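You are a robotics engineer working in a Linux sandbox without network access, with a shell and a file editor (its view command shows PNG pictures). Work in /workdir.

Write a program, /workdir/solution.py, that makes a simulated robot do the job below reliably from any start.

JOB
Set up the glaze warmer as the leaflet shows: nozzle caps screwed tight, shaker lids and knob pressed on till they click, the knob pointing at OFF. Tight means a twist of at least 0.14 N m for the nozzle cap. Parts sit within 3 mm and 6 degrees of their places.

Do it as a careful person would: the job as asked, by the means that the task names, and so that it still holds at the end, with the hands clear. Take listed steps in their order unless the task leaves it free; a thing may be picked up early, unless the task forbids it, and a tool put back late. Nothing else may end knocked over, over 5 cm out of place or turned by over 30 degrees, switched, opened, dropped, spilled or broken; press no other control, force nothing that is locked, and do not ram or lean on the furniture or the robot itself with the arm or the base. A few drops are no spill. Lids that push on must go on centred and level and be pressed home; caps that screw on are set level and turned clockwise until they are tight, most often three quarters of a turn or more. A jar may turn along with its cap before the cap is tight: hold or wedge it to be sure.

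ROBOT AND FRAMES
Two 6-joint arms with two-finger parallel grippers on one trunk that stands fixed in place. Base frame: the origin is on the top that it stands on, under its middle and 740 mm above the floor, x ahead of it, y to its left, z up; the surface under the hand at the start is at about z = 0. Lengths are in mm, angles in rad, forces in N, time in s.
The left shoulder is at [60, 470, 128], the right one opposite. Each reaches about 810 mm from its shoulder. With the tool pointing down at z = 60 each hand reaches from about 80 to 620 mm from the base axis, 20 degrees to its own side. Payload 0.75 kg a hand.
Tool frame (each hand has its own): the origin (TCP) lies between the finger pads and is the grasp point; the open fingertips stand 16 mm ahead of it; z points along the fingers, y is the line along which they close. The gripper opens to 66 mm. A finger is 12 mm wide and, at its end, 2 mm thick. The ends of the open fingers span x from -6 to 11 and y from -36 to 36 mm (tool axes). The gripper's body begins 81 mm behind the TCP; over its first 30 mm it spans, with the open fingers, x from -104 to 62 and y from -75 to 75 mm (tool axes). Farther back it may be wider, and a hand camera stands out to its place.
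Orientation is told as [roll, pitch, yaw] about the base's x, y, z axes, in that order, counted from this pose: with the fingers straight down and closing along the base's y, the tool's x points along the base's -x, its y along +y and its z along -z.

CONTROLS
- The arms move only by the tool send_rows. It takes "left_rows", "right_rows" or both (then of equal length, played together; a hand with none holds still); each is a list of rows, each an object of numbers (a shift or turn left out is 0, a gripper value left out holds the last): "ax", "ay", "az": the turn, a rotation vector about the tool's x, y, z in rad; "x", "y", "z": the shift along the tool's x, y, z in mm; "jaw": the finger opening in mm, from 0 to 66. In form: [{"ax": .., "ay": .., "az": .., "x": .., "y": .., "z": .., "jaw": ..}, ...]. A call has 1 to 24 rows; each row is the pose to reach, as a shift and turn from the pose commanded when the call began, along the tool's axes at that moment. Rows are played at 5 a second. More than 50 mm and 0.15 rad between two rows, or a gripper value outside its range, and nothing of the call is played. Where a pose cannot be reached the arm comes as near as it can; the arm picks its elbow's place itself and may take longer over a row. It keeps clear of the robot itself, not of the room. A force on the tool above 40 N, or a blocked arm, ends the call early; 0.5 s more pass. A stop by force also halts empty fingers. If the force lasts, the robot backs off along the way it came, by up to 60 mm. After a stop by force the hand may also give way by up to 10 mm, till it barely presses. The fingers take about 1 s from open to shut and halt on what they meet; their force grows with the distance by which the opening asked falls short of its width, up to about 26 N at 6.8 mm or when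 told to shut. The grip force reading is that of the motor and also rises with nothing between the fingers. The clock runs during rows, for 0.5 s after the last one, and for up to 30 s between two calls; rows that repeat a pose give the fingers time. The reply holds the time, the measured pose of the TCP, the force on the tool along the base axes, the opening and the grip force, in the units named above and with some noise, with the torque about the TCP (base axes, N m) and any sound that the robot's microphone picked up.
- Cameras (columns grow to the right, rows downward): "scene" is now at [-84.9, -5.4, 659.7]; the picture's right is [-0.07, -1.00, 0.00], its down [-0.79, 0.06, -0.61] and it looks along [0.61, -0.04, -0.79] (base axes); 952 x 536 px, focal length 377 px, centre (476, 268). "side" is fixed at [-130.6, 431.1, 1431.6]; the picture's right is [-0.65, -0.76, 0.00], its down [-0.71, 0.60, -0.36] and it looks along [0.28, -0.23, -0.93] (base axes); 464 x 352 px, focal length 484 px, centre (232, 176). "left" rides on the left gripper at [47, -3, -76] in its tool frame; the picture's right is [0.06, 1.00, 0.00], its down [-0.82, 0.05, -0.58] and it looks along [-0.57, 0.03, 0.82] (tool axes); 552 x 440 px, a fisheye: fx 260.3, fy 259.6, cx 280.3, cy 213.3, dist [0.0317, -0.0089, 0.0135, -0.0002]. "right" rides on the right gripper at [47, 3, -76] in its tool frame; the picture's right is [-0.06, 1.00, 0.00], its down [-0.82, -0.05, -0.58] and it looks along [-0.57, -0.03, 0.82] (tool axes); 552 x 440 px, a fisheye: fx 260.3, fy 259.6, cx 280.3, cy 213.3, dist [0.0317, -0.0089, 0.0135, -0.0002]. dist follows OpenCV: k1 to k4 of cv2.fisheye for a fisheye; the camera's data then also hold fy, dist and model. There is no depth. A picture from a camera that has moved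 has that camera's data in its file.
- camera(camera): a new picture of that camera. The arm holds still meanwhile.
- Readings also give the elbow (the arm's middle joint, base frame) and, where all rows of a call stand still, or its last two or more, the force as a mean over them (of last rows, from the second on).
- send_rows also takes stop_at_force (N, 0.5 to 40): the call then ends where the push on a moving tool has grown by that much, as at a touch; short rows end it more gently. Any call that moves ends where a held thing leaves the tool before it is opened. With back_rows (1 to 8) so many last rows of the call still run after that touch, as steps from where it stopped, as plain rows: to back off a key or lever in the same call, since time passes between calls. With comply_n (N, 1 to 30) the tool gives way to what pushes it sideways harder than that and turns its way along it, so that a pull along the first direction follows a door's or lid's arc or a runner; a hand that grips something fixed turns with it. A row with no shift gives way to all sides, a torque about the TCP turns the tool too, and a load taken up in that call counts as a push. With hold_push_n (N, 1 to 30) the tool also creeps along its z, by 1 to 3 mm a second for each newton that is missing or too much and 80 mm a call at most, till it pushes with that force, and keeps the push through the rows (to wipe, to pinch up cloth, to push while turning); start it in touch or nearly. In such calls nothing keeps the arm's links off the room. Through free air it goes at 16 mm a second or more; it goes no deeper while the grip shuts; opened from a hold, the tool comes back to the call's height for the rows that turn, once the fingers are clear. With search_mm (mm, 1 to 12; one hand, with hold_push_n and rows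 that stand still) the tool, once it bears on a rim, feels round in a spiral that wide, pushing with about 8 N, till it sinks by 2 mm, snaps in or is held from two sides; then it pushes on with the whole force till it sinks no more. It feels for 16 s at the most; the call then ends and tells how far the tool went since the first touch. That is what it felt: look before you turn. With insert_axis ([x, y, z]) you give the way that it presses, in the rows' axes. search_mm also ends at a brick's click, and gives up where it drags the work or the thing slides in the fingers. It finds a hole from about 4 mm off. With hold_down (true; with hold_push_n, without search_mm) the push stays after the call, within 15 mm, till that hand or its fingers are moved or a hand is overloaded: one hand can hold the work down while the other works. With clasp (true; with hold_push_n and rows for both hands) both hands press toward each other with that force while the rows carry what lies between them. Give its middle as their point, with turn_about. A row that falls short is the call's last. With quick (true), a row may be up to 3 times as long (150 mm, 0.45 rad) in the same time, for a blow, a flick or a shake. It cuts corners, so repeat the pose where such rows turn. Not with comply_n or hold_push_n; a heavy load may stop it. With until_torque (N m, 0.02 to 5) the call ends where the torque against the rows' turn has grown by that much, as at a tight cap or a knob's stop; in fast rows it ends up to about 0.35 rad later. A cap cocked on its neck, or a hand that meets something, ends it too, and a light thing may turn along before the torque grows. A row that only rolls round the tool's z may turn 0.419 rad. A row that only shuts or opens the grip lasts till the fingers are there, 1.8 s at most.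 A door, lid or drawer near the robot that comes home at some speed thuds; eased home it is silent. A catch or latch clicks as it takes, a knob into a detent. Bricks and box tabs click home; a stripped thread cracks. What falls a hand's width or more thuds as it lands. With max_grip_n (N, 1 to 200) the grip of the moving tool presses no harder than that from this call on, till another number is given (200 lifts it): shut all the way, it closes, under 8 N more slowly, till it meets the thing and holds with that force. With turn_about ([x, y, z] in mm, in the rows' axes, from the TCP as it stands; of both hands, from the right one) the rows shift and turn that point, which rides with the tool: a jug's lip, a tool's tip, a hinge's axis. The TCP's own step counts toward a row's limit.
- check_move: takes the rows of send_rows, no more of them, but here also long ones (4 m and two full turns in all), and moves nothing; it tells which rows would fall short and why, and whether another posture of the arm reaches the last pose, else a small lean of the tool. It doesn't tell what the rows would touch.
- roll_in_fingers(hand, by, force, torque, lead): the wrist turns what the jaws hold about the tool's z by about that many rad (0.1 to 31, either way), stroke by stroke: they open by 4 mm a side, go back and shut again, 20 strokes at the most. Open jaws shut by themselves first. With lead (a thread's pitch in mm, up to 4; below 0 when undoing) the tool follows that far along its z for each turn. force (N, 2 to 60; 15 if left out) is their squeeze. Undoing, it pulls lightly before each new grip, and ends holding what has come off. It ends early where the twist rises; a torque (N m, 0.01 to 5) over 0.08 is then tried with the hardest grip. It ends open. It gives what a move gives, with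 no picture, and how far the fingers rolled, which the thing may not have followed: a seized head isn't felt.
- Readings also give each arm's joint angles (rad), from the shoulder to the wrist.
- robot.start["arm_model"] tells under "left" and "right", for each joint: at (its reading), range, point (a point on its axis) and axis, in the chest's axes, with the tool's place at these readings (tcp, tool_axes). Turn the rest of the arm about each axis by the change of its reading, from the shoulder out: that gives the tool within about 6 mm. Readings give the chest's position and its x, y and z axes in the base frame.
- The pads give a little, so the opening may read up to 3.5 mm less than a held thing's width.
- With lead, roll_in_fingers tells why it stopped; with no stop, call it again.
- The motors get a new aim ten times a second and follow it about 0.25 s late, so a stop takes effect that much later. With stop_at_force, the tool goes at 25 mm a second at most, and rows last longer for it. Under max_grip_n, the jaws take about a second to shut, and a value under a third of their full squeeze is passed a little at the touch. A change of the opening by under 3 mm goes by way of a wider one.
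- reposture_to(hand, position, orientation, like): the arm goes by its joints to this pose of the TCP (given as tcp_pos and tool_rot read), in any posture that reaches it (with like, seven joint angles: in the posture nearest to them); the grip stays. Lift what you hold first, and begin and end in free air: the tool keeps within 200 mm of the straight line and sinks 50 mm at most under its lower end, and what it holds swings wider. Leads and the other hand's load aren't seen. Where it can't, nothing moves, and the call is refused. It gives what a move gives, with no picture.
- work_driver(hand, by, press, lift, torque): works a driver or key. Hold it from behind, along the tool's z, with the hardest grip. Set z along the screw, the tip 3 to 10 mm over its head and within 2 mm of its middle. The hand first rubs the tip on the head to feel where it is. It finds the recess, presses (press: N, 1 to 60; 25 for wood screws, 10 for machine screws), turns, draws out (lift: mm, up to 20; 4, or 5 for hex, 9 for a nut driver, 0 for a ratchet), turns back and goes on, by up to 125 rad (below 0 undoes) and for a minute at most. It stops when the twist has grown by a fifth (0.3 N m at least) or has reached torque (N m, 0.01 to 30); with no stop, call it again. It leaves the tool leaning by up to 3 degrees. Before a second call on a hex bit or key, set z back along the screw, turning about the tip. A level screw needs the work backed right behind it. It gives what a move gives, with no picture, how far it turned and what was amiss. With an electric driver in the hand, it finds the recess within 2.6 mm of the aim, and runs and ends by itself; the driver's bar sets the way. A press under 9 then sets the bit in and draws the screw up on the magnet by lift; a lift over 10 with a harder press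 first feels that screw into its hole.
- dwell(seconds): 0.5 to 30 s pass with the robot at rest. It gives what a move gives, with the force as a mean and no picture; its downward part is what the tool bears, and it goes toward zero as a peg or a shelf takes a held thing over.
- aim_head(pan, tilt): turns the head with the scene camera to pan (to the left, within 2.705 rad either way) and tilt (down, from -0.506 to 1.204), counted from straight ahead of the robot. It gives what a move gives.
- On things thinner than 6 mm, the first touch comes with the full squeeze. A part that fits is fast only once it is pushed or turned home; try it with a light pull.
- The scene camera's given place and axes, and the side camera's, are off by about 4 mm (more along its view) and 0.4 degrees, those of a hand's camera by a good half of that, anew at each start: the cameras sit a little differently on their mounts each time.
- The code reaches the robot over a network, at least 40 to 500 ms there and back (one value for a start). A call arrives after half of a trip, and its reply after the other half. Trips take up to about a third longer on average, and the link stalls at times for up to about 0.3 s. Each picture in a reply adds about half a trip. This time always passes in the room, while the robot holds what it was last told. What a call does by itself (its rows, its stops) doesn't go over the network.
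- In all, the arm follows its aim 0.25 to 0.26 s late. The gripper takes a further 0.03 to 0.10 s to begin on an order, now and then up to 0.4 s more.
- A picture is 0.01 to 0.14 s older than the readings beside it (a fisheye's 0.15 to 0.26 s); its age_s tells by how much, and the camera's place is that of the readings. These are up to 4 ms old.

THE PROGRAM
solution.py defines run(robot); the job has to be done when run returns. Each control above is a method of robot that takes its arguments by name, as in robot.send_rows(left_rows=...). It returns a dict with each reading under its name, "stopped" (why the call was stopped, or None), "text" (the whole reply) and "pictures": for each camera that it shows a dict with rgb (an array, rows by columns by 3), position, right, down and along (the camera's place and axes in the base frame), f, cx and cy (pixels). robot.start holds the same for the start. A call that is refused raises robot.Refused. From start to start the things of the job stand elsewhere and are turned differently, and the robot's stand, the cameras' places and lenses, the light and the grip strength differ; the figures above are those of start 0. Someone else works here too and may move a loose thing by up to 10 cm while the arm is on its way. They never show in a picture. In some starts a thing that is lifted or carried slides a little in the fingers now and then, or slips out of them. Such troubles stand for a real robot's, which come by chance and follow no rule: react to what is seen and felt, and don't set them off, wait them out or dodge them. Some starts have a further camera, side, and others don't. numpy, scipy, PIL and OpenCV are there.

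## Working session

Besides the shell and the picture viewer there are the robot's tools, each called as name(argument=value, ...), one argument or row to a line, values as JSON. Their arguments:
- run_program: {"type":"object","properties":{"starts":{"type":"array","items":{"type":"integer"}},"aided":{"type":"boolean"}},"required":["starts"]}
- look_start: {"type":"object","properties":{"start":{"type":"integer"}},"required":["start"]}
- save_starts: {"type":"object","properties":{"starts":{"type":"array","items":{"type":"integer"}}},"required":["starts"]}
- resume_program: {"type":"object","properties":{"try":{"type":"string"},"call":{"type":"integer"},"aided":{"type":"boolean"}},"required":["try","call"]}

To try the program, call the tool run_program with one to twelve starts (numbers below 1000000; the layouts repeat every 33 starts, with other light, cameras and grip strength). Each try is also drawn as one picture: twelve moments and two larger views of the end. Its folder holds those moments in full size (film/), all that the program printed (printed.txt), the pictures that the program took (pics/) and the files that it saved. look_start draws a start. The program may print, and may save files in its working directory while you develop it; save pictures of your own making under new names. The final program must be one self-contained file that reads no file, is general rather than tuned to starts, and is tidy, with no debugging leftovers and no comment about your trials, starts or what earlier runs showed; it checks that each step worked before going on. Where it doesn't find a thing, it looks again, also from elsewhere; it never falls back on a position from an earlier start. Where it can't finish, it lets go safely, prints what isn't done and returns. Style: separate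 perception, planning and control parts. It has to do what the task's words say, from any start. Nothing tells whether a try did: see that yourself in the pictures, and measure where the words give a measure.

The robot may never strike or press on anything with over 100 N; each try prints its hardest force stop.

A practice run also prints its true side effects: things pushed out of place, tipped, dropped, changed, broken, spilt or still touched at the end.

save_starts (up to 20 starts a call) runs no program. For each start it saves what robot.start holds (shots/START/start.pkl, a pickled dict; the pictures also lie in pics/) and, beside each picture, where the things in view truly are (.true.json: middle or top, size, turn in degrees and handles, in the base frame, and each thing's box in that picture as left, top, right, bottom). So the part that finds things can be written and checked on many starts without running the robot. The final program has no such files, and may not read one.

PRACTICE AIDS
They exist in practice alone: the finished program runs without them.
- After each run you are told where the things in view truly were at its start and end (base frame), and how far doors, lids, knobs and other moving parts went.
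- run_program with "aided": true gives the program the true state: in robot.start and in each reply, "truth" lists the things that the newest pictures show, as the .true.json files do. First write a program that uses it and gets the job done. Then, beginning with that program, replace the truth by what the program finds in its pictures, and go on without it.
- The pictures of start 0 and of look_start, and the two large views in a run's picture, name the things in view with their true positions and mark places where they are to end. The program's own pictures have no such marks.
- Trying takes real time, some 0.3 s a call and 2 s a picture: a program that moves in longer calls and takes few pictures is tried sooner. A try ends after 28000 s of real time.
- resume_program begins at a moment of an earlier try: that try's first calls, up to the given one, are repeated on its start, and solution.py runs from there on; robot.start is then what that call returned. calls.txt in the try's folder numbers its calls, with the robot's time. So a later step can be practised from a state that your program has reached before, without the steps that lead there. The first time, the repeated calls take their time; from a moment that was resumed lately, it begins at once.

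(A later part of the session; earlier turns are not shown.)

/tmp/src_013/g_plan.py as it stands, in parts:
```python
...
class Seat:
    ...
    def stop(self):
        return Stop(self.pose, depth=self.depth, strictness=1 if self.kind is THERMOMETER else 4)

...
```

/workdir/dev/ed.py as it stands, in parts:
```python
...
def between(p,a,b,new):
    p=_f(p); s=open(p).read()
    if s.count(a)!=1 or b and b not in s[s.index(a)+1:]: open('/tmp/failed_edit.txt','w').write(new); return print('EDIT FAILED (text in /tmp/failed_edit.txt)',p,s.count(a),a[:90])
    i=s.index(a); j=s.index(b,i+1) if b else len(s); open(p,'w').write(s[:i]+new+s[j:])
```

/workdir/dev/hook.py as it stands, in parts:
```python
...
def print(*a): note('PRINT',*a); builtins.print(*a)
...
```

```bash
cd /workdir && sed -n '340,362p;500,733p' runs/013_start64/notes.txt | grep -vE "  mv " | cut -c1-200
```

```text
171 326   steer [ 0.4 -0.4 -0.0 -0.1  0.8  1.9]
172 328   steer [ 0.2 -0.3  0.0  0.6 -0.4  3.2]
173 329   steer [ 0.2 -0.3  0.1  0.9  0.3  3.8]
174 331   aimed [-0.1  0.0 -0.2  0.3  0.0 -1.0]
176 333    load 0.83 [ 0.6  0.4 -0.0  0.7 -0.6 -0.6] 0.81 [ 0.7  0.7  0.1  1.1 -0.7 -0.8]
176 333    look r [ 0.1 -0.1  0.0  0.1  0.3 -0.2] sd [0.0 0.0 0.0 0.1 0.2 0.1] warm0.89 ther0.91 
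176 333    pic 59 pandan bottle true [ 43.0 -44.0 144.0] tilt 1 yaw 1.0 est-true [-0.2  1.2  1.3] tilt 0.4
176 333  PECK pandan bottle 0 -5.0 -4.6
180 337    load 0.69 [ 0.5  0.2 -0.0  0.0 -0.3 -0.2] 0.68 [ 0.1  0.4 -0.3  0.3 -0.2 -0.4]
180 337    look r [-0.1  0.2 -0.3 -0.7 -1.0  0.2] sd [0.0 0.0 0.0 0.1 0.1 0.1] warm0.90 well0.84 
180 337    pic 60 pandan bottle true [ 44.0 -44.0  98.0] tilt 1 yaw 0.0 est-true [-1.0  1.1  1.4] tilt 0.5
183 341    look r [-0.0 -0.1  0.0 -0.4 -0.0  0.4] sd [0.0 0.0 0.0 0.1 0.1 0.1] warm0.90 pand0.84 ther0.81 well0.75 stra0.85 chocnan 
183 341    pic 61 pandan bottle true [ 44.0 -44.0  97.0] tilt 0 yaw 0.0 est-true [0.0 0.7 0.9] tilt 0.2
183 341  confirm 0.84 0.84 [ 0.1 -0.2  0.7  0.8 -0.4 -0.1] [-0.0 -1.1 -1.4  2.5 -0.8 -0.1]
183 341 SEATED pandan bottle
248 446    load 0.80 [ 0.0 -0.5  0.0 -0.9 -0.0 -0.1] 0.80 [ 0.1 -0.5  0.3 -1.0 -0.0 -0.0]
248 446    look r [ 0.0  0.0 -0.1  0.8 -0.4  0.2] sd [0.0 0.0 0.0 0.1 0.1 0.1] warm0.90 pand0.87 nozz0.95 ther0.94 well0.88 stra0.90 heat0.86 
248 446    pic 83 nozzle cap true [ 45.0 -45.0 171.0] tilt 0 yaw 165.0 est-true [-0.8  0.7  0.6] tilt 0.5
248 446  PECK cap of the pandan bottle 0 -5.6 -5.3
251 449    look r [-0.1 -0.1  0.1 -0.6  0.4 -0.7] sd [0.0 0.0 0.0 0.1 0.2 0.1] warm0.90 nozz0.83 nozz0.89 ther0.89 pand0.91 well0.88 nozz0.95 stra0.85 
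251 449    pic 84 nozzle cap true [ 44.0 -45.0 171.0] tilt 0 yaw 165.0 est-true [ 0.0  0.8 -0.2] tilt 0.1
251 449  confirm 0.83 0.84 [ 0.1 -0.1  0.7 -0.5 -0.0  0.8] [ 0.2  0.0  0.0 -0.8 -0.4  1.7]
251 449 SEATED cap of the pandan bottle
251 449 PLAN cap of the pandan bottle right final cost 0 lean 8
251 449  route right gap 25.0 top 235
253 454    look r [-0.1 -0.4  0.0 -1.7  2.4  0.9] sd [0.0 0.0 0.0 0.2 0.2 0.1] warm0.92 nozz0.86 nozz0.77 pand0.95 ther0.77 nozz0.91 well0.85 stra0.87 
253 454    pic 85 nozzle cap true [ 44.0 -45.0 171.0] tilt 0 yaw 165.0 est-true [-0.4  0.2  0.7] tilt 0.3
255 456    look r [-0.1 -0.0  0.0  0.3  0.1  0.5] sd [0.0 0.0 0.0 0.1 0.1 0.1] warm0.93 nozz0.80 nozz0.87 pand0.92 ther0.89 well0.88 stra0.79 nozz0.93 
255 456    pic 86 nozzle cap true [ 44.0 -45.0 171.0] tilt 0 yaw 165.0 est-true [-0.4  0.3  0.9] tilt 0.2
255 456   steer [-0.1  0.2  0.2 -0.6 -0.7  1.7]
256 458   steer [-0.2  0.2 -0.0 -0.6  1.1 -0.7]
257 460  gap 31.6 32.6
258 460    load 0.82 [ 0.1  0.2 -0.0 -0.2 -0.1  0.5] 0.83 [ 0.2  0.3  0.2 -0.3 -0.1  0.6]
258 460    look r [-0.0 -0.0  0.1 -0.2  0.5 -0.1] sd [0.0 0.0 0.0 0.1 0.1 0.1] warm0.93 pand0.92 nozz0.83 ther0.88 well0.90 stra0.60 red 0.92 
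258 460    pic 87 nozzle cap true [ 44.0 -45.0 172.0] tilt 0 yaw 165.0 est-true [-1.2  0.8  0.0] tilt 0.6
259 462  TURN 0.23 0.07 gap 31.5 h 1.1
260 464  TURN 0.47 0.08 gap 31.4 h 0.9
261 466  TURN 0.71 0.08 gap 31.4 h 0.7
262 468  TURN 0.94 0.02 gap 31.4 h 0.6
263 470  TURN 1.18 0.09 gap 31.4 h 0.5
264 471  TURN 1.34 0.07 gap 31.4 h 0.3
265 473  TURN 1.49 0.02 gap 31.4 h 0.1
266 473    load 0.77 [ 0.3 -0.5 -0.0 -0.4  0.0  0.3] 0.76 [ 0.3 -0.6 -0.3 -0.4 -0.0  0.3]
266 473    look r [-0.0 -0.0  0.1  0.4  0.3  0.0] sd [0.0 0.0 0.0 0.1 0.1 0.1] warm0.87 pand0.81 ther0.90 well0.85 stra0.98 chocnan heat0.83 
266 473    pic 88 nozzle cap true [ 43.0 -44.0 171.0] tilt 0 yaw 82.0 est-true [-0.2  0.3 -0.1] tilt 0.6
267 475  TURN 1.72 0.05 gap 31.4 h 0.6
268 477  TURN 1.96 0.06 gap 31.4 h 0.4
269 478  TURN 2.20 0.12 gap 31.4 h 0.1
270 480  TURN 2.43 0.07 gap 31.4 h 0.0
271 482  TURN 2.59 0.11 gap 31.4 h -0.4
272 483  TURN 2.75 0.07 gap 31.4 h -0.3
273 483    load 0.84 [ 0.5 -0.0 -0.0 -0.4 -0.2  0.2] 0.84 [ 0.5 -0.0 -0.0 -0.4 -0.2  0.2]
273 483    look r [-0.0 -0.3  0.0 -0.5  0.4  0.3] sd [0.0 0.0 0.0 0.1 0.2 0.1] warm0.87 pand0.84 nozz0.82 well0.80 stra0.84 choc0.80 ther0.91 red 0.90 
273 483    pic 89 nozzle cap true [ 43.0 -44.0 170.0] tilt 0 yaw 10.0 est-true [-0.5 -0.2  0.6] tilt 0.4
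277 492    look r [-0.1 -0.0 -0.0  0.4  0.1  0.2] sd [0.0 0.0 0.0 0.1 0.1 0.1] warm0.92 nozz0.82 nozz0.84 pand0.91 ther0.89 well0.87 stra0.76 red 0.89 
277 492    pic 90 nozzle cap true [ 43.0 -44.0 170.0] tilt 0 yaw 10.0 est-true [-0.4  0.4  0.8] tilt 0.1
277 492   steer [ 0.3  0.2  0.0 -0.4  0.3 -3.0]
278 494   steer [ 0.1 -0.1  0.1  0.8  1.0  1.3]
280 497  gap 31.8 32.4
281 497    load 0.88 [ 1.1 -0.0 -0.0 -0.7 -0.2  0.2] 0.88 [ 1.2  0.0  0.0 -0.8 -0.3  0.3]
281 497    look r [-0.1 -0.1 -0.0 -0.1  0.5  0.3] sd [0.0 0.0 0.0 0.1 0.1 0.1] warm0.94 pand0.92 ther0.91 well0.88 stranan red 0.90 
281 497    pic 91 nozzle cap true [ 43.0 -45.0 170.0] tilt 1 yaw 10.0 est-true [-1.1  0.8  0.9] tilt 0.7
282 499  TURN 2.99 0.09 gap 31.8 h -0.0
283 501  TURN 3.22 0.05 gap 31.8 h -0.5
284 502  TURN 3.46 0.09 gap 31.8 h -0.7
285 504  TURN 3.70 0.05 gap 31.8 h -0.8
286 506  TURN 3.93 0.06 gap 31.8 h -0.8
287 507  TURN 4.09 0.06 gap 31.8 h -1.0
288 509  TURN 4.25 0.08 gap 31.8 h -0.8
289 509    load 0.76 [ 1.1 -0.3 -0.0 -0.7 -0.2  0.1] 0.76 [ 1.2 -0.5  0.2 -0.8 -0.2  0.1]
289 509    look r [-0.1  0.0  0.0  0.4  0.2 -0.1] sd [0.0 0.0 0.0 0.1 0.1 0.1] warm0.89 pand0.90 ther0.86 well0.76 stranan heat0.85 
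289 509    pic 92 nozzle cap true [ 42.0 -45.0 169.0] tilt 0 yaw -76.0 est-true [-0.1  0.4  0.5] tilt 0.6
290 511  TURN 4.48 0.03 gap 31.8 h -1.0
291 513  TURN 4.72 0.06 gap 31.8 h -0.9
292 515  TURN 4.96 0.04 gap 31.8 h -1.2
293 517  TURN 5.20 0.09 gap 31.8 h -1.3
294 518  TURN 5.43 0.10 gap 32.1 h -1.6
295 520  TURN 5.59 0.08 gap 32.1 h -1.4
296 522  TURN 5.75 0.08 gap 32.1 h -1.3
297 522    load 0.80 [ 1.2 -0.2 -0.0 -0.5 -0.2 -0.3] 0.80 [ 1.3 -0.3 -0.0 -0.5 -0.2 -0.3]
297 522    look r [-0.0  0.1  0.0  0.0  0.2  0.1] sd [0.0 0.0 0.0 0.1 0.1 0.1] warm0.84 pand0.88 nozz0.83 well0.83 stra0.85 choc0.80 ther0.87 red 0.90 
297 522    pic 93 nozzle cap true [ 42.0 -45.0 169.0] tilt 0 yaw -161.0 est-true [-0.1  0.7  0.4] tilt 0.3
301 530    look r [-0.1  0.1 -0.0  0.1  0.0 -0.2] sd [0.0 0.0 0.0 0.1 0.1 0.1] warm0.93 nozz0.80 nozz0.88 pand0.93 ther0.91 well0.91 stra0.76 red 0.90 
301 530    pic 94 nozzle cap true [ 43.0 -45.0 169.0] tilt 0 yaw -161.0 est-true [-0.9  0.9  0.5] tilt 0.5
301 530   steer [ 0.0 -0.7  0.0  0.4 -0.0 -2.6]
302 532   steer [ 0.0  0.2 -0.2 -0.4  0.8  1.5]
304 535  gap 31.6 33.1
305 535    load 0.85 [ 1.3 -0.2 -0.0 -1.4 -0.3  1.4] 0.87 [ 1.4 -0.2 -0.0 -1.6 -0.3  1.8]
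305 535    look r [ 0.0 -0.1  0.1  0.0  0.4  0.5] sd [0.0 0.0 0.0 0.1 0.1 0.1] warm0.94 pand0.94 ther0.91 well0.88 stranan red 0.90 
305 535    pic 95 nozzle cap true [ 42.0 -46.0 169.0] tilt 0 yaw -161.0 est-true [-0.7  1.5  0.5] tilt 0.4
306 538  TURN 5.98 0.12 gap 31.6 h -1.3
307 539  TURN 6.22 0.09 gap 31.3 h -1.8
308 541  TURN 6.46 0.04 gap 31.3 h -2.0
309 543  TURN 6.69 0.11 gap 31.3 h -2.3
310 545  TURN 6.93 0.05 gap 31.3 h -2.4
311 546  TURN 7.09 0.07 gap 31.6 h -2.6
312 548  TURN 7.25 0.04 gap 31.1 h -2.6
313 548    load 0.77 [ 1.3 -0.1 -0.0 -0.7 -0.3  0.6] 0.76 [ 1.6 -0.4 -0.0 -1.1 -0.4  1.0]
313 548    look r [-0.0 -0.1  0.0 -0.1  0.0 -0.1] sd [0.0 0.0 0.0 0.1 0.1 0.1] warm0.88 pand0.91 ther0.89 well0.83 stranan heat0.84 
313 548    pic 96 nozzle cap true [ 42.0 -45.0 168.0] tilt 0 yaw 114.0 est-true [-0.9 -0.3  0.8] tilt 0.1
314 550  TURN 7.48 0.06 gap 31.1 h -2.1
315 552  TURN 7.72 0.04 gap 31.1 h -2.2
316 554  TURN 7.96 0.07 gap 31.1 h -2.1
317 555  TURN 8.19 0.06 gap 31.1 h -2.1
318 557  TURN 8.43 0.09 gap 31.1 h -2.0
319 559  TURN 8.58 0.11 gap 31.1 h -2.0
320 560  TURN 8.75 0.11 gap 31.1 h -2.1
321 560    load 0.80 [ 1.2 -0.4 -0.0 -0.5 -0.2  0.2] 0.81 [ 1.4 -0.4 -0.0 -0.6 -0.3  0.3]
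321 560    look r [-0.0 -0.1 -0.0 -0.2  0.2 -0.1] sd [0.0 0.0 0.0 0.1 0.1 0.1] warm0.85 pand0.90 nozz0.82 well0.84 stra0.87 choc0.79 red 0.88 shaknan 
321 560    pic 97 nozzle cap true [ 42.0 -46.0 167.0] tilt 0 yaw 29.0 est-true [-1.4  1.9  2.0] tilt 0.6
325 569    look r [-0.0  0.0  0.0 -0.1  0.3  0.0] sd [0.0 0.0 0.0 0.1 0.1 0.1] warm0.93 nozz0.79 nozz0.87 pand0.89 ther0.92 well0.89 stra0.76 red 0.89 
325 569    pic 98 nozzle cap true [ 42.0 -45.0 167.0] tilt 0 yaw 29.0 est-true [-0.6  0.7  1.2] tilt 0.3
325 569   steer [ 0.2 -0.9 -0.0  0.7  0.1 -3.0]
326 571   steer [ 0.1 -0.1 -0.1  0.7  0.5 -0.3]
327 573  gap 31.6 32.1
328 573    load 0.82 [ 1.8 -0.5 -0.0 -1.0 -0.3  0.3] 0.82 [ 2.0 -0.6  0.1 -1.1 -0.4  0.4]
328 573    look r [-0.0 -0.0  0.1  0.5  0.3  0.3] sd [0.0 0.0 0.0 0.1 0.1 0.1] warm0.94 pand0.95 ther0.92 well0.89 stranan red 0.92 
328 573    pic 99 nozzle cap true [ 42.0 -47.0 168.0] tilt 1 yaw 30.0 est-true [-1.1  1.5  0.5] tilt 0.7
329 575  TURN 8.98 0.08 gap 31.6 h -3.1
330 577  TURN 9.21 0.10 gap 31.6 h -3.7
331 579  TURN 9.46 0.09 gap 31.6 h -3.9
332 580  TURN 9.69 0.10 gap 31.5 h -3.9
333 582  TURN 9.93 0.07 gap 31.5 h -4.0
334 584  TURN 10.09 0.09 gap 31.5 h -4.0
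335 585  TURN 10.24 0.09 gap 31.5 h -4.1
336 585    load 0.67 [ 1.8 -1.5 -0.0 -0.3 -0.3 -0.5] 0.67 [ 1.8 -1.8  0.0 -0.4 -0.3 -0.6]
336 585    look r [ 0.0  0.0 -0.0 -0.0 -0.3  0.1] sd [0.0 0.0 0.0 0.1 0.1 0.1] warm0.88 pand0.90 ther0.89 well0.84 stranan heat0.87 
336 585    pic 100 nozzle cap true [ 40.0 -47.0 167.0] tilt 2 yaw -57.0 est-true [-0.1 -0.0  0.8] tilt 1.3
337 588  TURN 10.47 0.06 gap 31.5 h -3.9
338 590  TURN 10.71 0.06 gap 31.2 h -3.6
339 591  TURN 10.95 0.07 gap 31.2 h -3.8
340 593  TURN 11.18 0.09 gap 31.2 h -3.9
341 595  TURN 11.41 0.11 gap 31.2 h -3.9
342 596  TURN 11.58 0.09 gap 31.2 h -3.8
343 598  TURN 11.73 0.08 gap 31.2 h -4.0
344 598    load 0.78 [ 1.4 -1.2 -0.0 -0.6 -0.1 -0.3] 0.78 [ 1.5 -1.6  0.0 -0.6 -0.1 -0.5]
344 598    look r [ 0.2 -0.1  0.1 -0.3 -0.3  0.1] sd [0.0 0.0 0.0 0.1 0.1 0.1] warm0.85 pand0.90 nozz0.81 well0.81 stra0.90 choc0.78 red 0.91 shaknan 
344 598    pic 101 nozzle cap true [ 41.0 -45.0 166.0] tilt 1 yaw -142.0 est-true [-0.4  0.5  0.9] tilt 0.8
345 600  TURN 11.96 0.08 gap 31.2 h -4.0
346 600    load 0.83 [ 1.5 -1.2 -0.0 -0.6 -0.2 -0.3] 0.79 [ 1.6 -2.2  0.0 -0.1 -0.2 -1.1]
346 600    look r [ 0.1  0.0  0.1 -0.0 -0.1 -0.1] sd [0.0 0.0 0.0 0.1 0.1 0.1] warm0.85 pand0.92 nozz0.82 well0.81 stra0.89 choc0.74 red 0.90 heat0.83 
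346 600    pic 102 nozzle cap true [ 41.0 -44.0 166.0] tilt 0 yaw -155.0 est-true [0.0 0.5 0.6] tilt 0.1
350 609    look r [-0.0  0.0  0.1  0.0  0.3 -0.1] sd [0.0 0.0 0.0 0.1 0.1 0.1] warm0.92 nozz0.74 nozz0.86 pand0.92 ther0.90 well0.88 stra0.88 shaknan 
350 609    pic 103 nozzle cap true [ 42.0 -44.0 166.0] tilt 0 yaw -155.0 est-true [-0.5 -0.1  0.8] tilt 0.2
350 609   steer [ 0.3 -0.5 -0.1  1.6 -3.0  3.5]
351 612   steer [-0.0  0.4 -0.1  1.3 -0.4 -3.9]
353 615  gap 31.2 32.2
354 615    load 0.77 [ 0.9  0.4 -0.0 -0.6 -0.3  1.7] 0.78 [ 0.9  0.4  0.0 -0.8 -0.3  2.1]
354 615    look r [ 0.0 -0.1 -0.0 -0.2 -0.0  0.0] sd [0.0 0.0 0.0 0.1 0.1 0.1] warm0.93 pand0.94 ther0.90 well0.91 stranan shak0.76 red 0.90 
354 615    pic 104 nozzle cap true [ 42.0 -44.0 166.0] tilt 0 yaw -155.0 est-true [-0.3  0.7  0.8] tilt 0.5
355 617  TURN 12.20 0.08 gap 31.2 h -4.1
356 619  TURN 12.42 0.11 gap 31.2 h -4.5
357 620  TURN 12.65 0.28 gap 31.1 h -4.8
358 622  TURN 12.88 0.37 gap 31.1 h -4.8
361 626    look r [-0.1  0.0  0.0  0.3  0.4 -0.0] sd [0.0 0.0 0.0 0.1 0.1 0.1] warm0.92 nozz0.76 nozz0.80 pand0.92 ther0.90 well0.87 stra0.80 shak0.81 
361 626    pic 105 nozzle cap true [ 42.0 -45.0 165.0] tilt 0 yaw 161.0 est-true [-0.8  1.4  1.4] tilt 0.3
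361 626   steer [-0.5 -0.1 -0.0 -0.1 -0.1 -5.9]
362 628   steer [ 0.2 -0.0  0.0  1.4  0.0  2.1]
364 632  gap 31.4 32.1
365 632    load 0.78 [ 0.9 -0.1 -0.0 -0.7 -0.1  0.2] 0.78 [ 0.9 -0.1 -0.0 -0.7 -0.1  0.3]
365 632    look r [ 0.1  0.0 -0.0 -0.2 -0.3  0.2] sd [0.0 0.0 0.0 0.1 0.1 0.1] warm0.93 pand0.94 ther0.94 well0.91 stranan shak0.74 red 0.90 
365 632    pic 106 nozzle cap true [ 42.0 -45.0 165.0] tilt 0 yaw 161.0 est-true [-1.0  0.9  1.5] tilt 0.4
366 634  TURN 13.12 0.10 gap 30.0 h -3.6
371 641    look r [-0.1 -0.2  0.0 -0.6  0.7  0.7] sd [0.0 0.0 0.0 0.2 0.2 0.1] warm0.94 nozz0.27 nozz0.71 ther0.78 pand0.46 nozznan well0.81 stra0.63 
371 641    look r [-0.1 -0.2  0.0 -0.6  0.6  0.7] sd [0.0 0.0 0.0 0.2 0.2 0.1] warm0.94 nozz0.71 ther0.78 pand0.51 nozznan well0.80 stra0.63 
371 641    pic 107 nozzle cap true [ 44.0 -33.0 167.0] tilt 9 yaw 164.0 est-true [ -3.7 -10.7   1.6] tilt 0.0
371 641  confirm 0.27 0.41 [0.0 0.0 0.0 0.0 0.0 0.0] [-16.2  -8.4   0.0   2.1  -9.0  -0.4]
371 641 NOT SEATED cap of the pandan bottle
371 641 PRINT the cap of the pandan bottle doesn't sit in its place
```

```bash
cd /workdir && cat >> dev/mock.py <<'E'
import resource; print('peak MB',resource.getrusage(resource.RUSAGE_SELF).ru_maxrss//1024)
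E
OMP_NUM_THREADS=1 python3 dev/mock.py 28 2>&1 | tail -20; free -m; cat /sys/fs/cgroup/memory.max /sys/fs/cgroup/memory.events 2>/dev/null; dmesg 2>/dev/null | tail -5
```

```text
== 28
110 PLAN thermometer right final cost 10.7 lean 22 60 [498.1  -5.5  21.7]
228 PLAN nozzle cap right [130.0   0.0   0.0] cost 7.6 lean 0 0 [451.2 -84.7  33.0]
463 PLAN nozzle cap right final cost 7.1 lean 30 30 [ 452.7 -204.0   33.1]
910 PLAN yellow shaker right final cost 9.1 lean 45 45 [ 157.7 -190.8   19.9]
970 PLAN shaker lid right [110.0  80.0   0.0] cost 12.9 lean 15 15 [331.1 -95.0  20.1]
1021 PLAN shaker lid right final cost 7.5 lean 30 30 [ 368.4 -193.9   20.1]
1074 PLAN heat knob right [ 269.4 -221.0   12.0] cost 43.6 lean 38 55 [ 570.8 -162.6   10.8]
The glaze warmer is set up.
views [2, 2, 2, 1, 1, 2, 2, 2, 2, 2, 2, 2, 2, 2, 2, 2]
sim 1134 calls 443 pics 181 cpu 54
peak MB 1173
               total        used        free      shared  buff/cache   available
Mem:            3984         369        3415          13         429        3614
Swap:              0           0           0
```

```bash
cd /workdir && awk '$1>=355 && $1<=372' runs/013_start64/notes.txt | cut -c1-220; python3 - <<'E'
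import pickle,numpy as np
log,snaps=pickle.load(open('/workdir/runs/013_start64/log.pkl','rb'))
for i in range(353,372):
    n,k,r=log[i]
    print(i,n,r['clock'],r.get('stopped'),r.get('right_tcp_pos'),r.get('right_tool_rot'),r.get('right_force'),r.get('right_torque'),r.get('right_finger_gap'),r.get('right_gripper_force'),r.get('heard'))
print(log[367][2]['text'])
E
```

```text
355 617   mv r 6 dq [ -0.0 -56.3 106.7   2.5 -78.9 231.5] miss [-1.1  3.6 -7.0  0.5  6.3 -4.2] lead [  3.4 -59.6  16.1  -0.5 -13.7   5.0] 0-+--+ touch F35
355 617  TURN 12.20 0.08 gap 31.2 h -4.1
356 619   mv r 6 dq [  5.7 -38.5  70.6 -12.3 -59.1 239.0] miss [ -0.3  -3.4   5.9   0.3  -2.7 -14.9] lead [  2.9 -52.0   3.1  -0.3  -4.7  15.7] +-+--+ touch F35
356 619  TURN 12.42 0.11 gap 31.2 h -4.5
357 620   mv r 6 dq [  7.1 -27.4  50.5 -16.9 -45.0 252.3] miss [ -0.2  -1.0   1.5   1.9  -0.9 -19.9] lead [  2.8 -54.0   7.5  -1.8  -6.5  20.7] +-+--+ touch F34
357 620  TURN 12.65 0.28 gap 31.1 h -4.8
358 622   mv r 6 dq [  9.1 -23.5  43.2 -23.4 -37.8 261.4] miss [ -1.5  -4.1   5.8   1.0  -3.4 -29.0] lead [  4.1 -50.5   3.2  -1.0  -4.0  29.8] +-+--+ touch F33
358 622  TURN 12.88 0.37 gap 31.1 h -4.8
360 626   mv r 12 dq [  -22.2   168.0  -313.4    55.9   247.2 -1046.2] miss [-0.3 -7.9 -0.4  1.0  0.1  0.7] lead [-1.7 -8.7 -8.6  3.4  1.8 -5.0] -+-++- free F10
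361 626    look r [-0.1  0.0  0.0  0.3  0.4 -0.0] sd [0.0 0.0 0.0 0.1 0.1 0.1] warm0.92 nozz0.76 nozz0.80 pand0.92 ther0.90 well0.87 stra0.80 shak0.81 
361 626    pic 105 nozzle cap true [ 42.0 -45.0 165.0] tilt 0 yaw 161.0 est-true [-0.8  1.4  1.4] tilt 0.3
361 626   steer [-0.5 -0.1 -0.0 -0.1 -0.1 -5.9]
362 628   mv r 4 dq [  2.7  -6.9  33.3  -8.0 -20.7  -1.2] miss [  2.5  -9.2  24.8  -1.7 -13.3   1.6] lead [ -4.2 -42.0 -15.8   0.8   6.0  -6.5] --+--- free F37
362 628   steer [ 0.2 -0.0  0.0  1.4  0.0  2.1]
363 630   mv r 5 dq [ -2.5   9.2 -24.8   1.7  13.3  -1.6] miss [-2.6  4.6 -3.8  2.5  2.4 -7.9] lead [ -0.3 -58.6  12.5  -2.5  -8.8   2.0] --+--- free F36
364 632  gap 31.4 32.1
365 632    load 0.78 [ 0.9 -0.1 -0.0 -0.7 -0.1  0.2] 0.78 [ 0.9 -0.1 -0.0 -0.7 -0.1  0.3]
365 632    look r [ 0.1  0.0 -0.0 -0.2 -0.3  0.2] sd [0.0 0.0 0.0 0.1 0.1 0.1] warm0.93 pand0.94 ther0.94 well0.91 stranan shak0.74 red 0.90 
365 632    pic 106 nozzle cap true [ 42.0 -45.0 165.0] tilt 0 yaw 161.0 est-true [-1.0  0.9  1.5] tilt 0.4
366 634   mv r 6 dq [ -0.3 -51.1  97.0   3.7 -69.7 232.5] miss [-3.1 -3.9  4.3 -4.1 -0.7 -8.0] lead [  5.5 -50.9   4.5   2.7  -6.0   9.1] 0-+0-+ touch F32
366 634  TURN 13.12 0.10 gap 30.0 h -3.6
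370 641   mv r 5 dq [ -10.0   17.4 -218.5    4.2  156.8    5.0] miss [ -2.3   9.6 -22.9   4.4  11.1  -1.7] lead [  0.4 -63.8  13.8  -0.5 -17.8  -2.2] ---+00 free F6
371 641    look r [-0.1 -0.2  0.0 -0.6  0.7  0.7] sd [0.0 0.0 0.0 0.2 0.2 0.1] warm0.94 nozz0.27 nozz0.71 ther0.78 pand0.46 nozznan well0.81 stra0.63 
371 641    look r [-0.1 -0.2  0.0 -0.6  0.6  0.7] sd [0.0 0.0 0.0 0.2 0.2 0.1] warm0.94 nozz0.71 ther0.78 pand0.51 nozznan well0.80 stra0.63 
371 641    pic 107 nozzle cap true [ 44.0 -33.0 167.0] tilt 9 yaw 164.0 est-true [ -3.7 -10.7   1.6] tilt 0.0
371 641  confirm 0.27 0.41 [0.0 0.0 0.0 0.0 0.0 0.0] [-16.2  -8.4   0.0   2.1  -9.0  -0.4]
371 641 NOT SEATED cap of the pandan bottle
371 641 PRINT the cap of the pandan bottle doesn't sit in its place
371 641  cant nozzle cap 0.25
371 641  cant nozzle cap 0.25
371 641  cant nozzle cap 0.25
371 641 PLAN nozzle cap left final cost 79.9 lean 21 15 [344.4  32.9 113.0]
371 641  route right gap 25.0 top 372
372 661   mv r 18 dq [ -920.3 -1186.7  1082.0   -99.0   -97.1  1009.8] miss [ 11.0 -11.7  16.4  -4.6  -3.8   6.9] lead [-10.9 -13.5  -7.5   0.6  -2.9  -5.8] --+--+ free F14
372 661  route left gap 25.0 top 372
353 send_rows 614.6 None [369.0, -15.7, 165.2] [0.021, -0.098, 2.33] [18.5, 26.2, 7.5] [-0.22, 0.29, 0.04] 31.2 19.3 NoneTraceback (most recent call last):
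  File "<stdin>", line 5, in <module>
KeyError: 'clock'
```

```bash
cd /workdir && python3 - <<'E'
import pickle,numpy as np
log,snaps=pickle.load(open('/workdir/runs/013_start64/log.pkl','rb'))
for i in list(range(250,262))+list(range(272,283))+list(range(298,306))+list(range(346,372)):
    n,k,r=log[i]
    if n!='camera': print(i,n,r['clock'],r.get('stopped'),r.get('right_tcp_pos'),r.get('right_tool_rot'),r.get('right_force'),r.get('right_torque'),r.get('right_finger_gap'),r.get('right_gripper_force'),r.get('heard'),r['right_joint angles'])
print(log[367][2]['text'])
E
```

```text
250 send_rows 449.4 None [363.5, -27.5, 224.1] [-0.002, -0.26, 1.017] [-1.4, -1.7, -8.3] [0.27, -0.09, 0.01] 53.3 0.0 None [0.965, 0.469, 0.0, 0.939, 0.012, 1.473, -0.054]
252 send_rows 453.9 None [372.4, -18.4, 233.7] [-0.106, -0.169, 2.168] [-17.2, -21.4, -13.4] [0.21, -0.26, -0.11] 54.7 0.0 None [0.92, 0.698, 0.0, 0.497, 0.127, 1.789, -1.203]
254 send_rows 456.2 None [368.7, -12.4, 168.8] [0.0, -0.133, 2.147] [-0.8, -1.8, 2.9] [-0.12, 0.0, 0.03] 54.7 0.0 None [0.932, 0.75, 0.0, 0.62, 0.124, 1.724, -1.192]
256 send_rows 458.3 None [368.5, -14.3, 171.2] [-0.002, -0.134, 2.152] [20.5, 26.0, 9.2] [-0.19, 0.23, 0.01] 54.7 0.0 None [0.93, 0.74, 0.0, 0.63, 0.126, 1.721, -1.201]
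257 send_rows 460.3 None [368.3, -14.5, 171.9] [-0.003, -0.133, 2.152] [5.3, 7.8, -0.7] [-0.11, -0.07, -0.06] 31.6 18.5 None [0.93, 0.738, 0.0, 0.63, 0.126, 1.723, -1.201]
259 send_rows 462.5 None [368.7, -14.0, 171.6] [0.009, -0.138, 1.918] [15.8, 20.5, 4.7] [-0.09, 0.16, 0.1] 31.5 18.5 None [0.934, 0.714, 0.0, 0.679, 0.119, 1.681, -0.969]
260 send_rows 464.2 None [368.5, -14.1, 171.5] [0.007, -0.14, 1.686] [9.6, 13.3, 0.4] [0.22, -0.04, 0.07] 31.4 18.5 None [0.941, 0.675, 0.0, 0.747, 0.098, 1.621, -0.737]
261 send_rows 466.0 None [368.2, -14.4, 171.4] [0.003, -0.143, 1.447] [19.7, 24.7, 7.3] [-0.19, 0.2, 0.11] 31.4 18.7 None [0.951, 0.642, 0.0, 0.806, 0.072, 1.569, -0.494]
272 send_rows 483.4 None [368.0, -14.5, 170.7] [0.014, -0.14, -0.6] [-14.5, -25.6, -5.0] [0.31, -0.19, 0.12] 31.4 17.6 None [1.026, 0.803, 0.0, 0.515, -0.145, 1.815, 1.59]
274 send_rows 485.5 None [368.3, -15.1, 172.7] [0.015, -0.143, -0.602] [-12.8, -20.6, -9.1] [0.31, -0.1, 0.1] 50.6 0.2 None [1.026, 0.803, 0.0, 0.508, -0.148, 1.82, 1.59]
275 send_rows 488.7 None [367.2, -14.3, 171.4] [0.011, -0.127, 0.993] [-13.0, -17.3, -7.0] [0.13, -0.2, -0.02] 50.6 0.1 None [0.972, 0.637, 0.0, 0.815, 0.014, 1.562, -0.021]
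276 send_rows 491.6 None [368.2, -13.9, 173.2] [0.016, -0.127, 2.318] [-7.2, -8.4, -2.6] [-0.2, 0.02, -0.07] 50.6 0.0 None [0.93, 0.819, 0.0, 0.475, 0.131, 1.838, -1.353]
278 send_rows 493.5 None [367.2, -14.6, 169.0] [0.016, -0.133, 2.316] [20.5, 27.8, 8.3] [-0.2, 0.24, 0.02] 50.6 0.1 None [0.929, 0.791, 0.0, 0.543, 0.136, 1.798, -1.358]
279 send_rows 495.0 None [368.1, -15.1, 169.4] [0.016, -0.133, 2.319] [20.4, 26.9, 7.3] [-0.22, 0.25, 0.08] 50.6 0.0 None [0.927, 0.794, 0.0, 0.536, 0.136, 1.801, -1.361]
280 send_rows 496.6 None [368.7, -15.8, 169.3] [0.014, -0.133, 2.318] [14.4, 18.4, 2.6] [-0.16, 0.22, 0.04] 31.8 18.0 None [0.925, 0.787, 0.0, 0.548, 0.136, 1.794, -1.363]
282 send_rows 498.8 None [368.7, -16.0, 169.0] [0.026, -0.134, 2.08] [-1.3, -2.7, -3.7] [0.46, -0.26, 0.02] 31.8 17.9 None [0.925, 0.752, 0.0, 0.616, 0.134, 1.742, -1.133]
298 send_rows 524.0 None [365.6, -15.0, 174.3] [0.033, -0.14, -0.683] [-14.8, -25.1, -9.1] [0.2, -0.26, 0.01] 51.2 0.1 None [1.031, 0.784, 0.0, 0.539, -0.145, 1.803, 1.676]
299 send_rows 527.2 None [366.2, -16.7, 170.7] [0.023, -0.129, 0.904] [-13.5, -20.0, -7.1] [0.03, -0.15, -0.02] 51.2 0.1 None [0.972, 0.618, 0.0, 0.848, 0.014, 1.545, 0.065]
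300 send_rows 530.1 None [368.3, -15.2, 170.5] [0.031, -0.129, 2.236] [-4.2, -4.2, 0.4] [-0.28, 0.08, 0.0] 51.2 0.1 None [0.927, 0.81, 0.0, 0.503, 0.136, 1.824, -1.278]
302 send_rows 532.0 None [369.0, -16.2, 166.3] [0.019, -0.12, 2.241] [20.3, 28.6, 9.1] [-0.2, 0.23, 0.07] 51.2 0.0 None [0.929, 0.78, 0.0, 0.571, 0.124, 1.777, -1.288]
303 send_rows 533.6 None [367.7, -15.6, 167.6] [0.024, -0.12, 2.239] [19.5, 28.1, 7.7] [-0.17, 0.27, 0.06] 51.2 0.0 None [0.932, 0.787, 0.0, 0.555, 0.126, 1.791, -1.283]
304 send_rows 535.4 None [368.6, -16.8, 168.4] [0.023, -0.121, 2.236] [21.9, 27.8, 9.2] [-0.24, 0.3, 0.07] 31.6 19.4 None [0.929, 0.78, 0.0, 0.564, 0.124, 1.785, -1.283]
347 send_rows 602.5 None [365.6, -12.8, 162.5] [0.03, -0.112, -0.981] [10.2, 16.5, 6.6] [-0.27, 0.17, -0.01] 50.4 0.1 None [1.023, 0.845, 0.0, 0.463, -0.119, 1.852, 1.97]
348 send_rows 605.9 None [365.2, -14.1, 167.0] [0.024, -0.106, 0.728] [11.7, 18.0, 3.8] [-0.1, -0.04, -0.04] 50.4 0.0 None [0.983, 0.651, 0.0, 0.805, -0.003, 1.58, 0.251]
349 send_rows 609.4 None [366.7, -12.1, 161.3] [0.037, -0.099, 2.333] [3.2, 5.1, 3.5] [-0.18, 0.03, -0.04] 50.4 0.1 None [0.942, 0.852, 0.0, 0.452, 0.108, 1.855, -1.365]
351 send_rows 611.5 None [366.7, -15.0, 168.6] [0.021, -0.093, 2.334] [19.8, 29.1, 8.6] [-0.17, 0.22, 0.03] 50.4 0.0 None [0.942, 0.817, 0.0, 0.494, 0.098, 1.834, -1.367]
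352 send_rows 612.9 None [369.0, -15.0, 163.6] [0.025, -0.097, 2.332] [12.3, 17.6, 2.4] [-0.03, 0.08, 0.01] 50.4 0.2 None [0.939, 0.82, 0.0, 0.504, 0.103, 1.822, -1.37]
353 send_rows 614.6 None [369.0, -15.7, 165.2] [0.021, -0.098, 2.33] [18.5, 26.2, 7.5] [-0.22, 0.29, 0.04] 31.2 19.3 None [0.937, 0.812, 0.0, 0.515, 0.103, 1.817, -1.37]
355 send_rows 617.0 None [368.3, -16.1, 165.0] [0.021, -0.105, 2.096] [21.7, 26.7, 7.4] [-0.19, 0.18, 0.11] 31.2 18.9 None [0.935, 0.759, 0.0, 0.614, 0.106, 1.744, -1.143]
356 send_rows 618.7 None [367.6, -15.9, 165.1] [0.016, -0.105, 1.871] [20.8, 27.1, 7.6] [-0.35, 0.08, 0.13] 31.2 19.3 None [0.942, 0.717, 0.0, 0.691, 0.094, 1.682, -0.918]
357 send_rows 620.5 None [366.8, -15.6, 164.8] [0.014, -0.107, 1.641] [20.7, 26.6, 6.7] [-0.1, 0.17, 0.3] 31.1 18.5 None [0.948, 0.689, 0.0, 0.742, 0.079, 1.637, -0.684]
358 send_rows 622.3 None [366.7, -16.1, 165.0] [0.01, -0.108, 1.412] [19.5, 25.5, 7.4] [-0.17, 0.19, 0.39] 31.1 18.9 None [0.956, 0.661, 0.0, 0.792, 0.058, 1.595, -0.454]
359 send_rows 623.4 None [366.3, -16.0, 165.1] [0.014, -0.108, 1.387] [16.4, 23.9, 5.8] [-0.27, 0.23, 0.04] 50.1 0.0 None [0.956, 0.66, 0.0, 0.792, 0.058, 1.595, -0.428]
360 send_rows 626.4 None [368.6, -16.0, 170.8] [0.01, -0.11, 2.437] [-6.5, -7.6, -1.0] [-0.08, -0.11, -0.02] 50.1 0.1 None [0.934, 0.82, 0.0, 0.478, 0.115, 1.843, -1.473]
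362 send_rows 628.3 None [367.1, -16.0, 162.7] [0.018, -0.101, 2.435] [20.3, 29.1, 9.0] [-0.21, 0.26, 0.0] 50.1 0.1 None [0.939, 0.805, 0.0, 0.538, 0.105, 1.81, -1.473]
363 send_rows 629.9 None [369.3, -16.5, 163.5] [0.018, -0.105, 2.442] [20.8, 28.0, 8.1] [-0.21, 0.2, 0.02] 50.1 0.0 None [0.934, 0.819, 0.0, 0.508, 0.108, 1.824, -1.482]
364 send_rows 631.6 None [369.7, -17.3, 163.5] [0.016, -0.101, 2.44] [7.4, 11.4, -0.5] [-0.02, -0.19, -0.04] 31.4 18.7 None [0.934, 0.812, 0.0, 0.518, 0.105, 1.819, -1.482]
366 send_rows 634.5 None [370.2, -19.3, 164.0] [0.016, -0.103, 2.206] [20.1, 24.5, 6.7] [-0.24, 0.12, 0.13] 30.0 17.7 None [0.93, 0.757, 0.0, 0.62, 0.103, 1.749, -1.258]
367 send_rows 636.8 stopped in row 6 (right hand): the held thing left the tool; the commanded pose is now the measured one [369.9, -20.3, 166.1] [0.009, -0.101, 1.958] [2.2, 2.6, 2.1] [-0.1, 0.1, 0.01] 0.0 11.9 None [0.934, 0.71, 0.0, 0.698, 0.091, 1.688, -1.012]
368 send_rows 639.0 None [370.8, -20.9, 163.3] [0.01, -0.099, 1.957] [0.9, 1.2, -1.2] [0.07, -0.07, 0.02] 22.0 0.2 None [0.932, 0.71, 0.0, 0.709, 0.091, 1.679, -1.012]
369 reposture_to 639.8 None [370.8, -21.0, 163.3] [0.01, -0.099, 1.957] [7.2, 8.2, 2.0] [0.09, -0.09, 0.02] 22.0 0.5 None [0.932, 0.71, 0.0, 0.709, 0.091, 1.679, -1.012]
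370 send_rows 641.4 None [374.0, -26.0, 219.5] [-0.028, -0.127, 1.963] [1.3, 2.1, -5.4] [-0.18, 0.0, -0.09] 22.0 0.0 None [0.92, 0.737, 0.0, 0.468, 0.098, 1.847, -1.011]
clock: 636.8
left_tcp_pos: [304.0, 469.3, 372.4]
left_tool_rot: [0.0, -0.306, 0.0]
left_force: [-0.2, -0.3, -0.3]
left_torque: [0.02, -0.03, 0.0]
left_finger_gap: 53.0
left_gripper_force: 0.1
left_joint angles: [0.003, -0.464, 0.0, 1.55, -0.002, 1.752, 0.002]
left_elbow: [-20.1, 470.3, 424.3]
right_tcp_pos: [369.9, -20.3, 166.1]
right_tool_rot: [0.009, -0.101, 1.958]
right_force: [2.2, 2.6, 2.1]
right_torque: [-0.1, 0.1, 0.01]
right_finger_gap: 0.0
right_gripper_force: 11.9
right_joint angles: [0.934, 0.71, 0.0, 0.698, 0.091, 1.688, -1.012]
right_elbow: [201.5, -271.7, 316.2]
right joints allow a turn about the tool's z of: [4.014, -1.92]
chest position: [0.1, 0.1, 128.0]
chest axes: [[1.0, 0.0, 0.0], [0.0, 1.0, 0.0], [0.0, 0.0, 1.0]]
head pan, tilt: [-0.002, 1.018]
stopped in row 6 (right hand): the held thing left the tool; the commanded pose is now the measured one
```

```bash
cd /workdir && cat dev/ed.py && python3 - <<'E'
import sys; sys.path.insert(0,'dev')
from ed import *
between('g_','        legs = taking.min(2)[:, :, None]','        taken = starts[start]','''        tolls = np.array([stop.cost + self.STOP_COST for stop in stopovers] + [0])
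        onward = np.r_[np.full(len(stopovers), np.inf), 0]
        for _ in range(3):
            rest = leaving.min(2) + (tolls + onward)[:, None]
            totals = taking.min(2) + rest.min(1, keepdims=True)
            onward[:-1] = totals[:, count:].min((0, 2))
        totals = totals[:, :count] + [[start.cost] for start in starts]
        if not np.isfinite(totals.min()):
            return None
        side, start, grip = np.unravel_index(totals.argmin(), totals.shape)
        end = rest[side, :, grip].argmin()
''')
E
sed -n '/def _cheapest/,/^def crowding/p' src/g_plan.py; OMP_NUM_THREADS=1 python3 dev/mock.py 28 2>&1 | tail -12
for d in runs/013_start*; do echo $d $(grep -E "TURN|TIGHT" $d/notes.txt | tail -7 | awk '{printf "%s:%s/%s ", $4,$5,$7}'); done
```

```text
import glob
def _f(p): return glob.glob('/workdir/src/'+(p+'m' if p=='b_' else p)+'*.py')[0] if '/' not in p else p
def sub(p,a,b):
    p=_f(p); s=open(p).read()
    if s.count(a)!=1: return print('EDIT FAILED',p,s.count(a),a[:90])
    open(p,'w').write(s.replace(a,b))
def between(p,a,b,new):
    p=_f(p); s=open(p).read()
    if s.count(a)!=1 or b and b not in s[s.index(a)+1:]: open('/tmp/failed_edit.txt','w').write(new); return print('EDIT FAILED (text in /tmp/failed_edit.txt)',p,s.count(a),a[:90])
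    i=s.index(a); j=s.index(b,i+1) if b else len(s); open(p,'w').write(s[:i]+new+s[j:])
    def _cheapest(self, starts, stopovers, goal):
        ends, count = [*stopovers, goal], len(starts)
        taking = np.array([self.grip_costs(room, starts + stopovers, True) for room in self.rooms])
        leaving = np.array([self.grip_costs(room, ends, False) for room in self.rooms])
        tolls = np.array([stop.cost + self.STOP_COST for stop in stopovers] + [0])
        onward = np.r_[np.full(len(stopovers), np.inf), 0]
        for _ in range(3):
            rest = leaving.min(2) + (tolls + onward)[:, None]
            totals = taking.min(2) + rest.min(1, keepdims=True)
            onward[:-1] = totals[:, count:].min((0, 2))
        totals = totals[:, :count] + [[start.cost] for start in starts]
        if not np.isfinite(totals.min()):
            return None
        side, start, grip = np.unravel_index(totals.argmin(), totals.shape)
        end = rest[side, :, grip].argmin()
        taken = starts[start].tools(self.grips[taking[side, start, :, grip].argmin(), grip], True)
        left = ends[end].tools(self.grips[leaving[side, end, :, grip].argmin(), grip], False)
        #D if start: note(' cant', self.kind.name, starts[start].cant)
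        return Transfer(self.world.hands[side], Grip(inverse(self.part.pose) @ taken, self.widths[grip], 0), ends[end], left, totals.min())


def crowding(gaps, comfortable, brush=0.0):
== 28
110 PLAN thermometer right final cost 10.7 lean 22 60 [498.1  -5.5  21.7]
228 PLAN nozzle cap right [130.0   0.0   0.0] cost 7.6 lean 0 0 [451.2 -84.7  33.0]
463 PLAN nozzle cap right final cost 7.1 lean 30 30 [ 452.7 -204.0   33.1]
910 PLAN yellow shaker right final cost 9.1 lean 45 45 [ 157.7 -190.8   19.9]
970 PLAN shaker lid right [110.0  80.0   0.0] cost 12.9 lean 15 15 [331.1 -95.0  20.1]
1021 PLAN shaker lid right final cost 7.5 lean 30 30 [ 368.4 -193.9   20.1]
1074 PLAN heat knob right [ 269.4 -221.0   12.0] cost 43.6 lean 38 55 [ 570.8 -162.6   10.8]
The glaze warmer is set up.
views [2, 2, 2, 1, 1, 2, 2, 2, 2, 2, 2, 2, 2, 2, 2, 2]
sim 1134 calls 443 pics 181 cpu 53
peak MB 342
runs/013_start35 12.00:0.11/31.9 12.23:0.11/31.9 12.46:0.27/31.9 12.62:0.26/31.9 12.77:0.36/31.8 12.99:0.38/31.3 12.99:0.38/
runs/013_start36 12.44:0.19/32.0 12.59:0.19/31.9 12.75:0.26/31.1 12.95:0.44/31.1 13.18:0.26/32.0 13.40:0.35/31.1 13.40:0.35/
runs/013_start44 11.50:0.08/32.2 11.75:0.06/32.2 11.98:0.05/32.2 12.22:0.10/32.2 12.45:0.27/32.2 12.66:0.30/31.1 12.66:0.30/
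runs/013_start47 11.92:0.06/32.0 12.16:0.07/32.0 12.39:0.13/32.0 12.55:0.20/31.5 12.70:0.30/31.4 12.92:0.34/32.0 12.92:0.34/
runs/013_start49 11.96:0.05/31.8 12.19:0.09/31.8 12.43:0.22/31.8 12.58:0.23/31.5 12.73:0.29/31.4 12.94:0.37/31.6 12.94:0.37/
runs/013_start50 12.19:0.06/32.3 12.42:0.19/32.3 12.57:0.24/32.1 12.73:0.22/32.2 12.95:0.35/31.1 13.17:0.30/32.0 13.17:0.30/
runs/013_start51 11.98:0.08/31.9 12.21:0.04/31.9 12.44:0.24/31.9 12.60:0.31/31.9 12.83:0.05/31.6 13.04:0.40/31.5 13.04:0.40/
runs/013_start59 12.03:0.03/31.9 12.26:0.10/31.9 12.49:0.19/32.0 12.65:0.24/31.5 12.80:0.33/31.5 13.02:0.31/32.1 13.02:0.31/
runs/013_start60 11.96:0.09/32.0 12.19:0.06/32.0 12.41:0.21/32.0 12.57:0.30/31.9 12.80:0.16/31.0 13.02:0.37/30.9 13.02:0.37/
runs/013_start61 11.73:0.05/31.7 11.97:0.01/31.7 12.20:0.06/31.7 12.44:0.15/31.7 12.59:0.28/31.7 12.81:0.28/31.3 12.81:0.28/
runs/013_start62 11.64:0.08/31.3 11.88:0.03/31.3 12.11:0.12/31.3 12.34:0.15/31.3 12.57:0.28/31.3 12.78:0.32/31.9 12.78:0.32/
runs/013_start64 11.73:0.08/31.2 11.96:0.08/31.2 12.20:0.08/31.2 12.42:0.11/31.2 12.65:0.28/31.1 12.88:0.37/31.1 13.12:0.10/30.0
```

```bash
cd /workdir && for s in 51 60; do echo == $s; grep -E "PLAN|PRINT|TEXT|MISSED|cant" runs/013_start$s/notes.txt | cut -c1-230 | head -34; done
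```

```text
== 51
24 41 PLAN water insert left final cost 0.9 lean 12 12 [503.3 335.3  54.8]
45 103 PLAN well plate left final cost 4.3 lean 0 0 [364.9 267.2  31.4]
68 139 PLAN thermometer right final cost 2.9 lean 39 38 [ 579.9 -337.2    9.6]
90 175  cant chocolate bottle -0.42
90 175  cant chocolate bottle -0.25
90 175 PLAN chocolate bottle left [151.7 281.7  21.0] cost 15.0 lean 20 20 [119.0 315.4  20.9]
100 197 PRINT stopped in row 3 (left hand): the force on the tool passed its limit at 40 N (the readings are from after the 
100 197 PLAN chocolate bottle left [489.0 460.0  21.0] cost 0.3 lean 22 19 [109.5 239.7  48.8]
109 213  cant chocolate bottle 0.25
109 213  cant chocolate bottle -0.25
109 213 PLAN chocolate bottle left [169.0 240.0  21.0] cost 14.2 lean 0 0 [429.1 461.0  21.0]
122 239 PLAN chocolate bottle left [130.0  80.0   0.0] cost 9.1 lean 45 45 [110.2 240.1  21.1]
135 263 PLAN chocolate bottle left final cost 0.1 lean 0 0 [130.2  80.4  59.0]
156 296  cant strawberry bottle 0.25
156 296 PLAN strawberry bottle left [151.7 281.7  21.0] cost 21.1 lean 14 0 [216.1 512.3  21.0]
163 312 PRINT the fingers missed the strawberry bottle
163 312  cant strawberry bottle 0.25
163 312 PLAN strawberry bottle left [151.7 281.7  21.0] cost 21.6 lean 14 0 [215.7 511.0  21.3]
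170 324 PRINT the fingers missed the strawberry bottle
170 324  cant strawberry bottle -0.25
170 324 PLAN strawberry bottle left [169.0 160.0  21.0] cost 23.8 lean 25 20 [214.6 510.9  21.5]
184 356 PLAN strawberry bottle left final cost 11.3 lean 60 30 [112.6 159.3  21.0]
219 413 PLAN pandan bottle left final cost 4.6 lean 30 30 [278.7 209.7  71.3]
238 443 PLAN nozzle cap right final cost 5.7 lean 30 30 [ 449.0 -231.7   33.3]
255 471 PLAN nozzle cap right final cost 2.5 lean 15 15 [ 412.5 -311.6   33.2]
273 498 PLAN nozzle cap right final cost 1.2 lean 7 7 [ 424.7 -379.6   33.2]
291 526 PLAN cap of the pandan bottle right final cost 0 lean 0
390 703 PLAN red shaker right [170.0 220.0   0.0] cost 9.0 lean 45 45 [ 162.4 -233.6   19.7]
404 732    MISSED red shaker refound [169.3 228.5  33.5] focus
404 732 PLAN red shaker left final cost 0.2 lean 9 0 [169.3 228.5  33.5]
423 767 PLAN yellow shaker right final cost 0.7 lean 0 0 [ 225.2 -306.5   42.7]
443 801 PLAN blue shaker right final cost 0.5 lean 0 0 [ 226.3 -409.8   42.3]
460 828 PLAN shaker lid right final cost 4.6 lean 15 15 [ 311.7 -219.4   19.9]
475 853 TEXT send_rows heard: snap
== 60
24 42 PLAN water insert left final cost 0.1 lean 1 0 [425.5 309.1  55.0]
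42 100 PLAN well plate left final cost 1.6 lean 0 0 [319.2 307.4  31.6]
64 136 PLAN thermometer right [ 510.0 -442.4    1.2] cost 8.0 lean 2 2 [ 141.1 -237.5    9.6]
67 153    MISSED thermometer refound [  85.7 -284.5    9.7] focus
67 153 PRINT the thermometer isn't where it was
67 153 PLAN thermometer right final cost 6.4 lean 22 60 [  85.7 -284.5    9.7]
70 160    MISSED thermometer refound [   4.3 -353.2   14.1] focus
70 160 PRINT the thermometer isn't where it was
70 160 PLAN thermometer right final cost 3.0 lean 45 30 [   4.3 -353.2   14.1]
92 196 PLAN chocolate bottle left final cost 0.0 lean 0 0 [194.7 205.3  71.2]
112 228  cant strawberry bottle -0.42
112 228  cant strawberry bottle 0.42
112 228  cant strawberry bottle 0.42
112 228 PLAN strawberry bottle left [450.0 500.0   0.0] cost 32.3 lean 38 60 [ 71.7 323.0  21.1]
115 239 PRINT stopped in row 6 (left hand): the force on the tool passed its limit at 47 N (the readings are from after the 
115 239  cant strawberry bottle -0.42
115 239  cant strawberry bottle 0.42
115 239  cant strawberry bottle 0.42
115 239 PLAN strawberry bottle left [110.0 180.0   0.0] cost 40.2 lean 38 60 [ 71.4 324.5  21.3]
119 247 PRINT stopped in row 6 (left hand): the force on the tool passed its limit at 42 N (the readings are from after the 
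119 247  cant strawberry bottle -0.42
119 247  cant strawberry bottle 0.42
119 247  cant strawberry bottle 0.42
119 247 PLAN strawberry bottle left [450.0 500.0   0.0] cost 35.0 lean 37 60 [ 75.2 322.6  21.6]
125 257 PRINT stopped in row 4 (left hand): the held thing left the tool; the commanded pose is now the measured one
125 257  cant strawberry bottle -0.25
125 257  cant strawberry bottle -0.25
125 257  cant strawberry bottle -0.25
125 257 PLAN strawberry bottle left [270.0 500.0   0.0] cost 25.8 lean 32 60 [ 83.6 319.4  22.0]
140 292 PLAN strawberry bottle left final cost 1.0 lean 0 0 [265.3 501.0  59.0]
160 323 PLAN pandan bottle left final cost 1.1 lean 15 15 [182.1 268.2  71.4]
180 353 PLAN nozzle cap right final cost 6.1 lean 30 30 [ 377.5 -206.8   33.2]
200 386 PLAN nozzle cap right final cost 2.8 lean 15 15 [ 373.3 -261.3   33.4]
217 410 PLAN nozzle cap right [ 110.0 -140.0    0.0] cost 11.6 lean 42 40 [ 406.4 -446.4   11.5]
```

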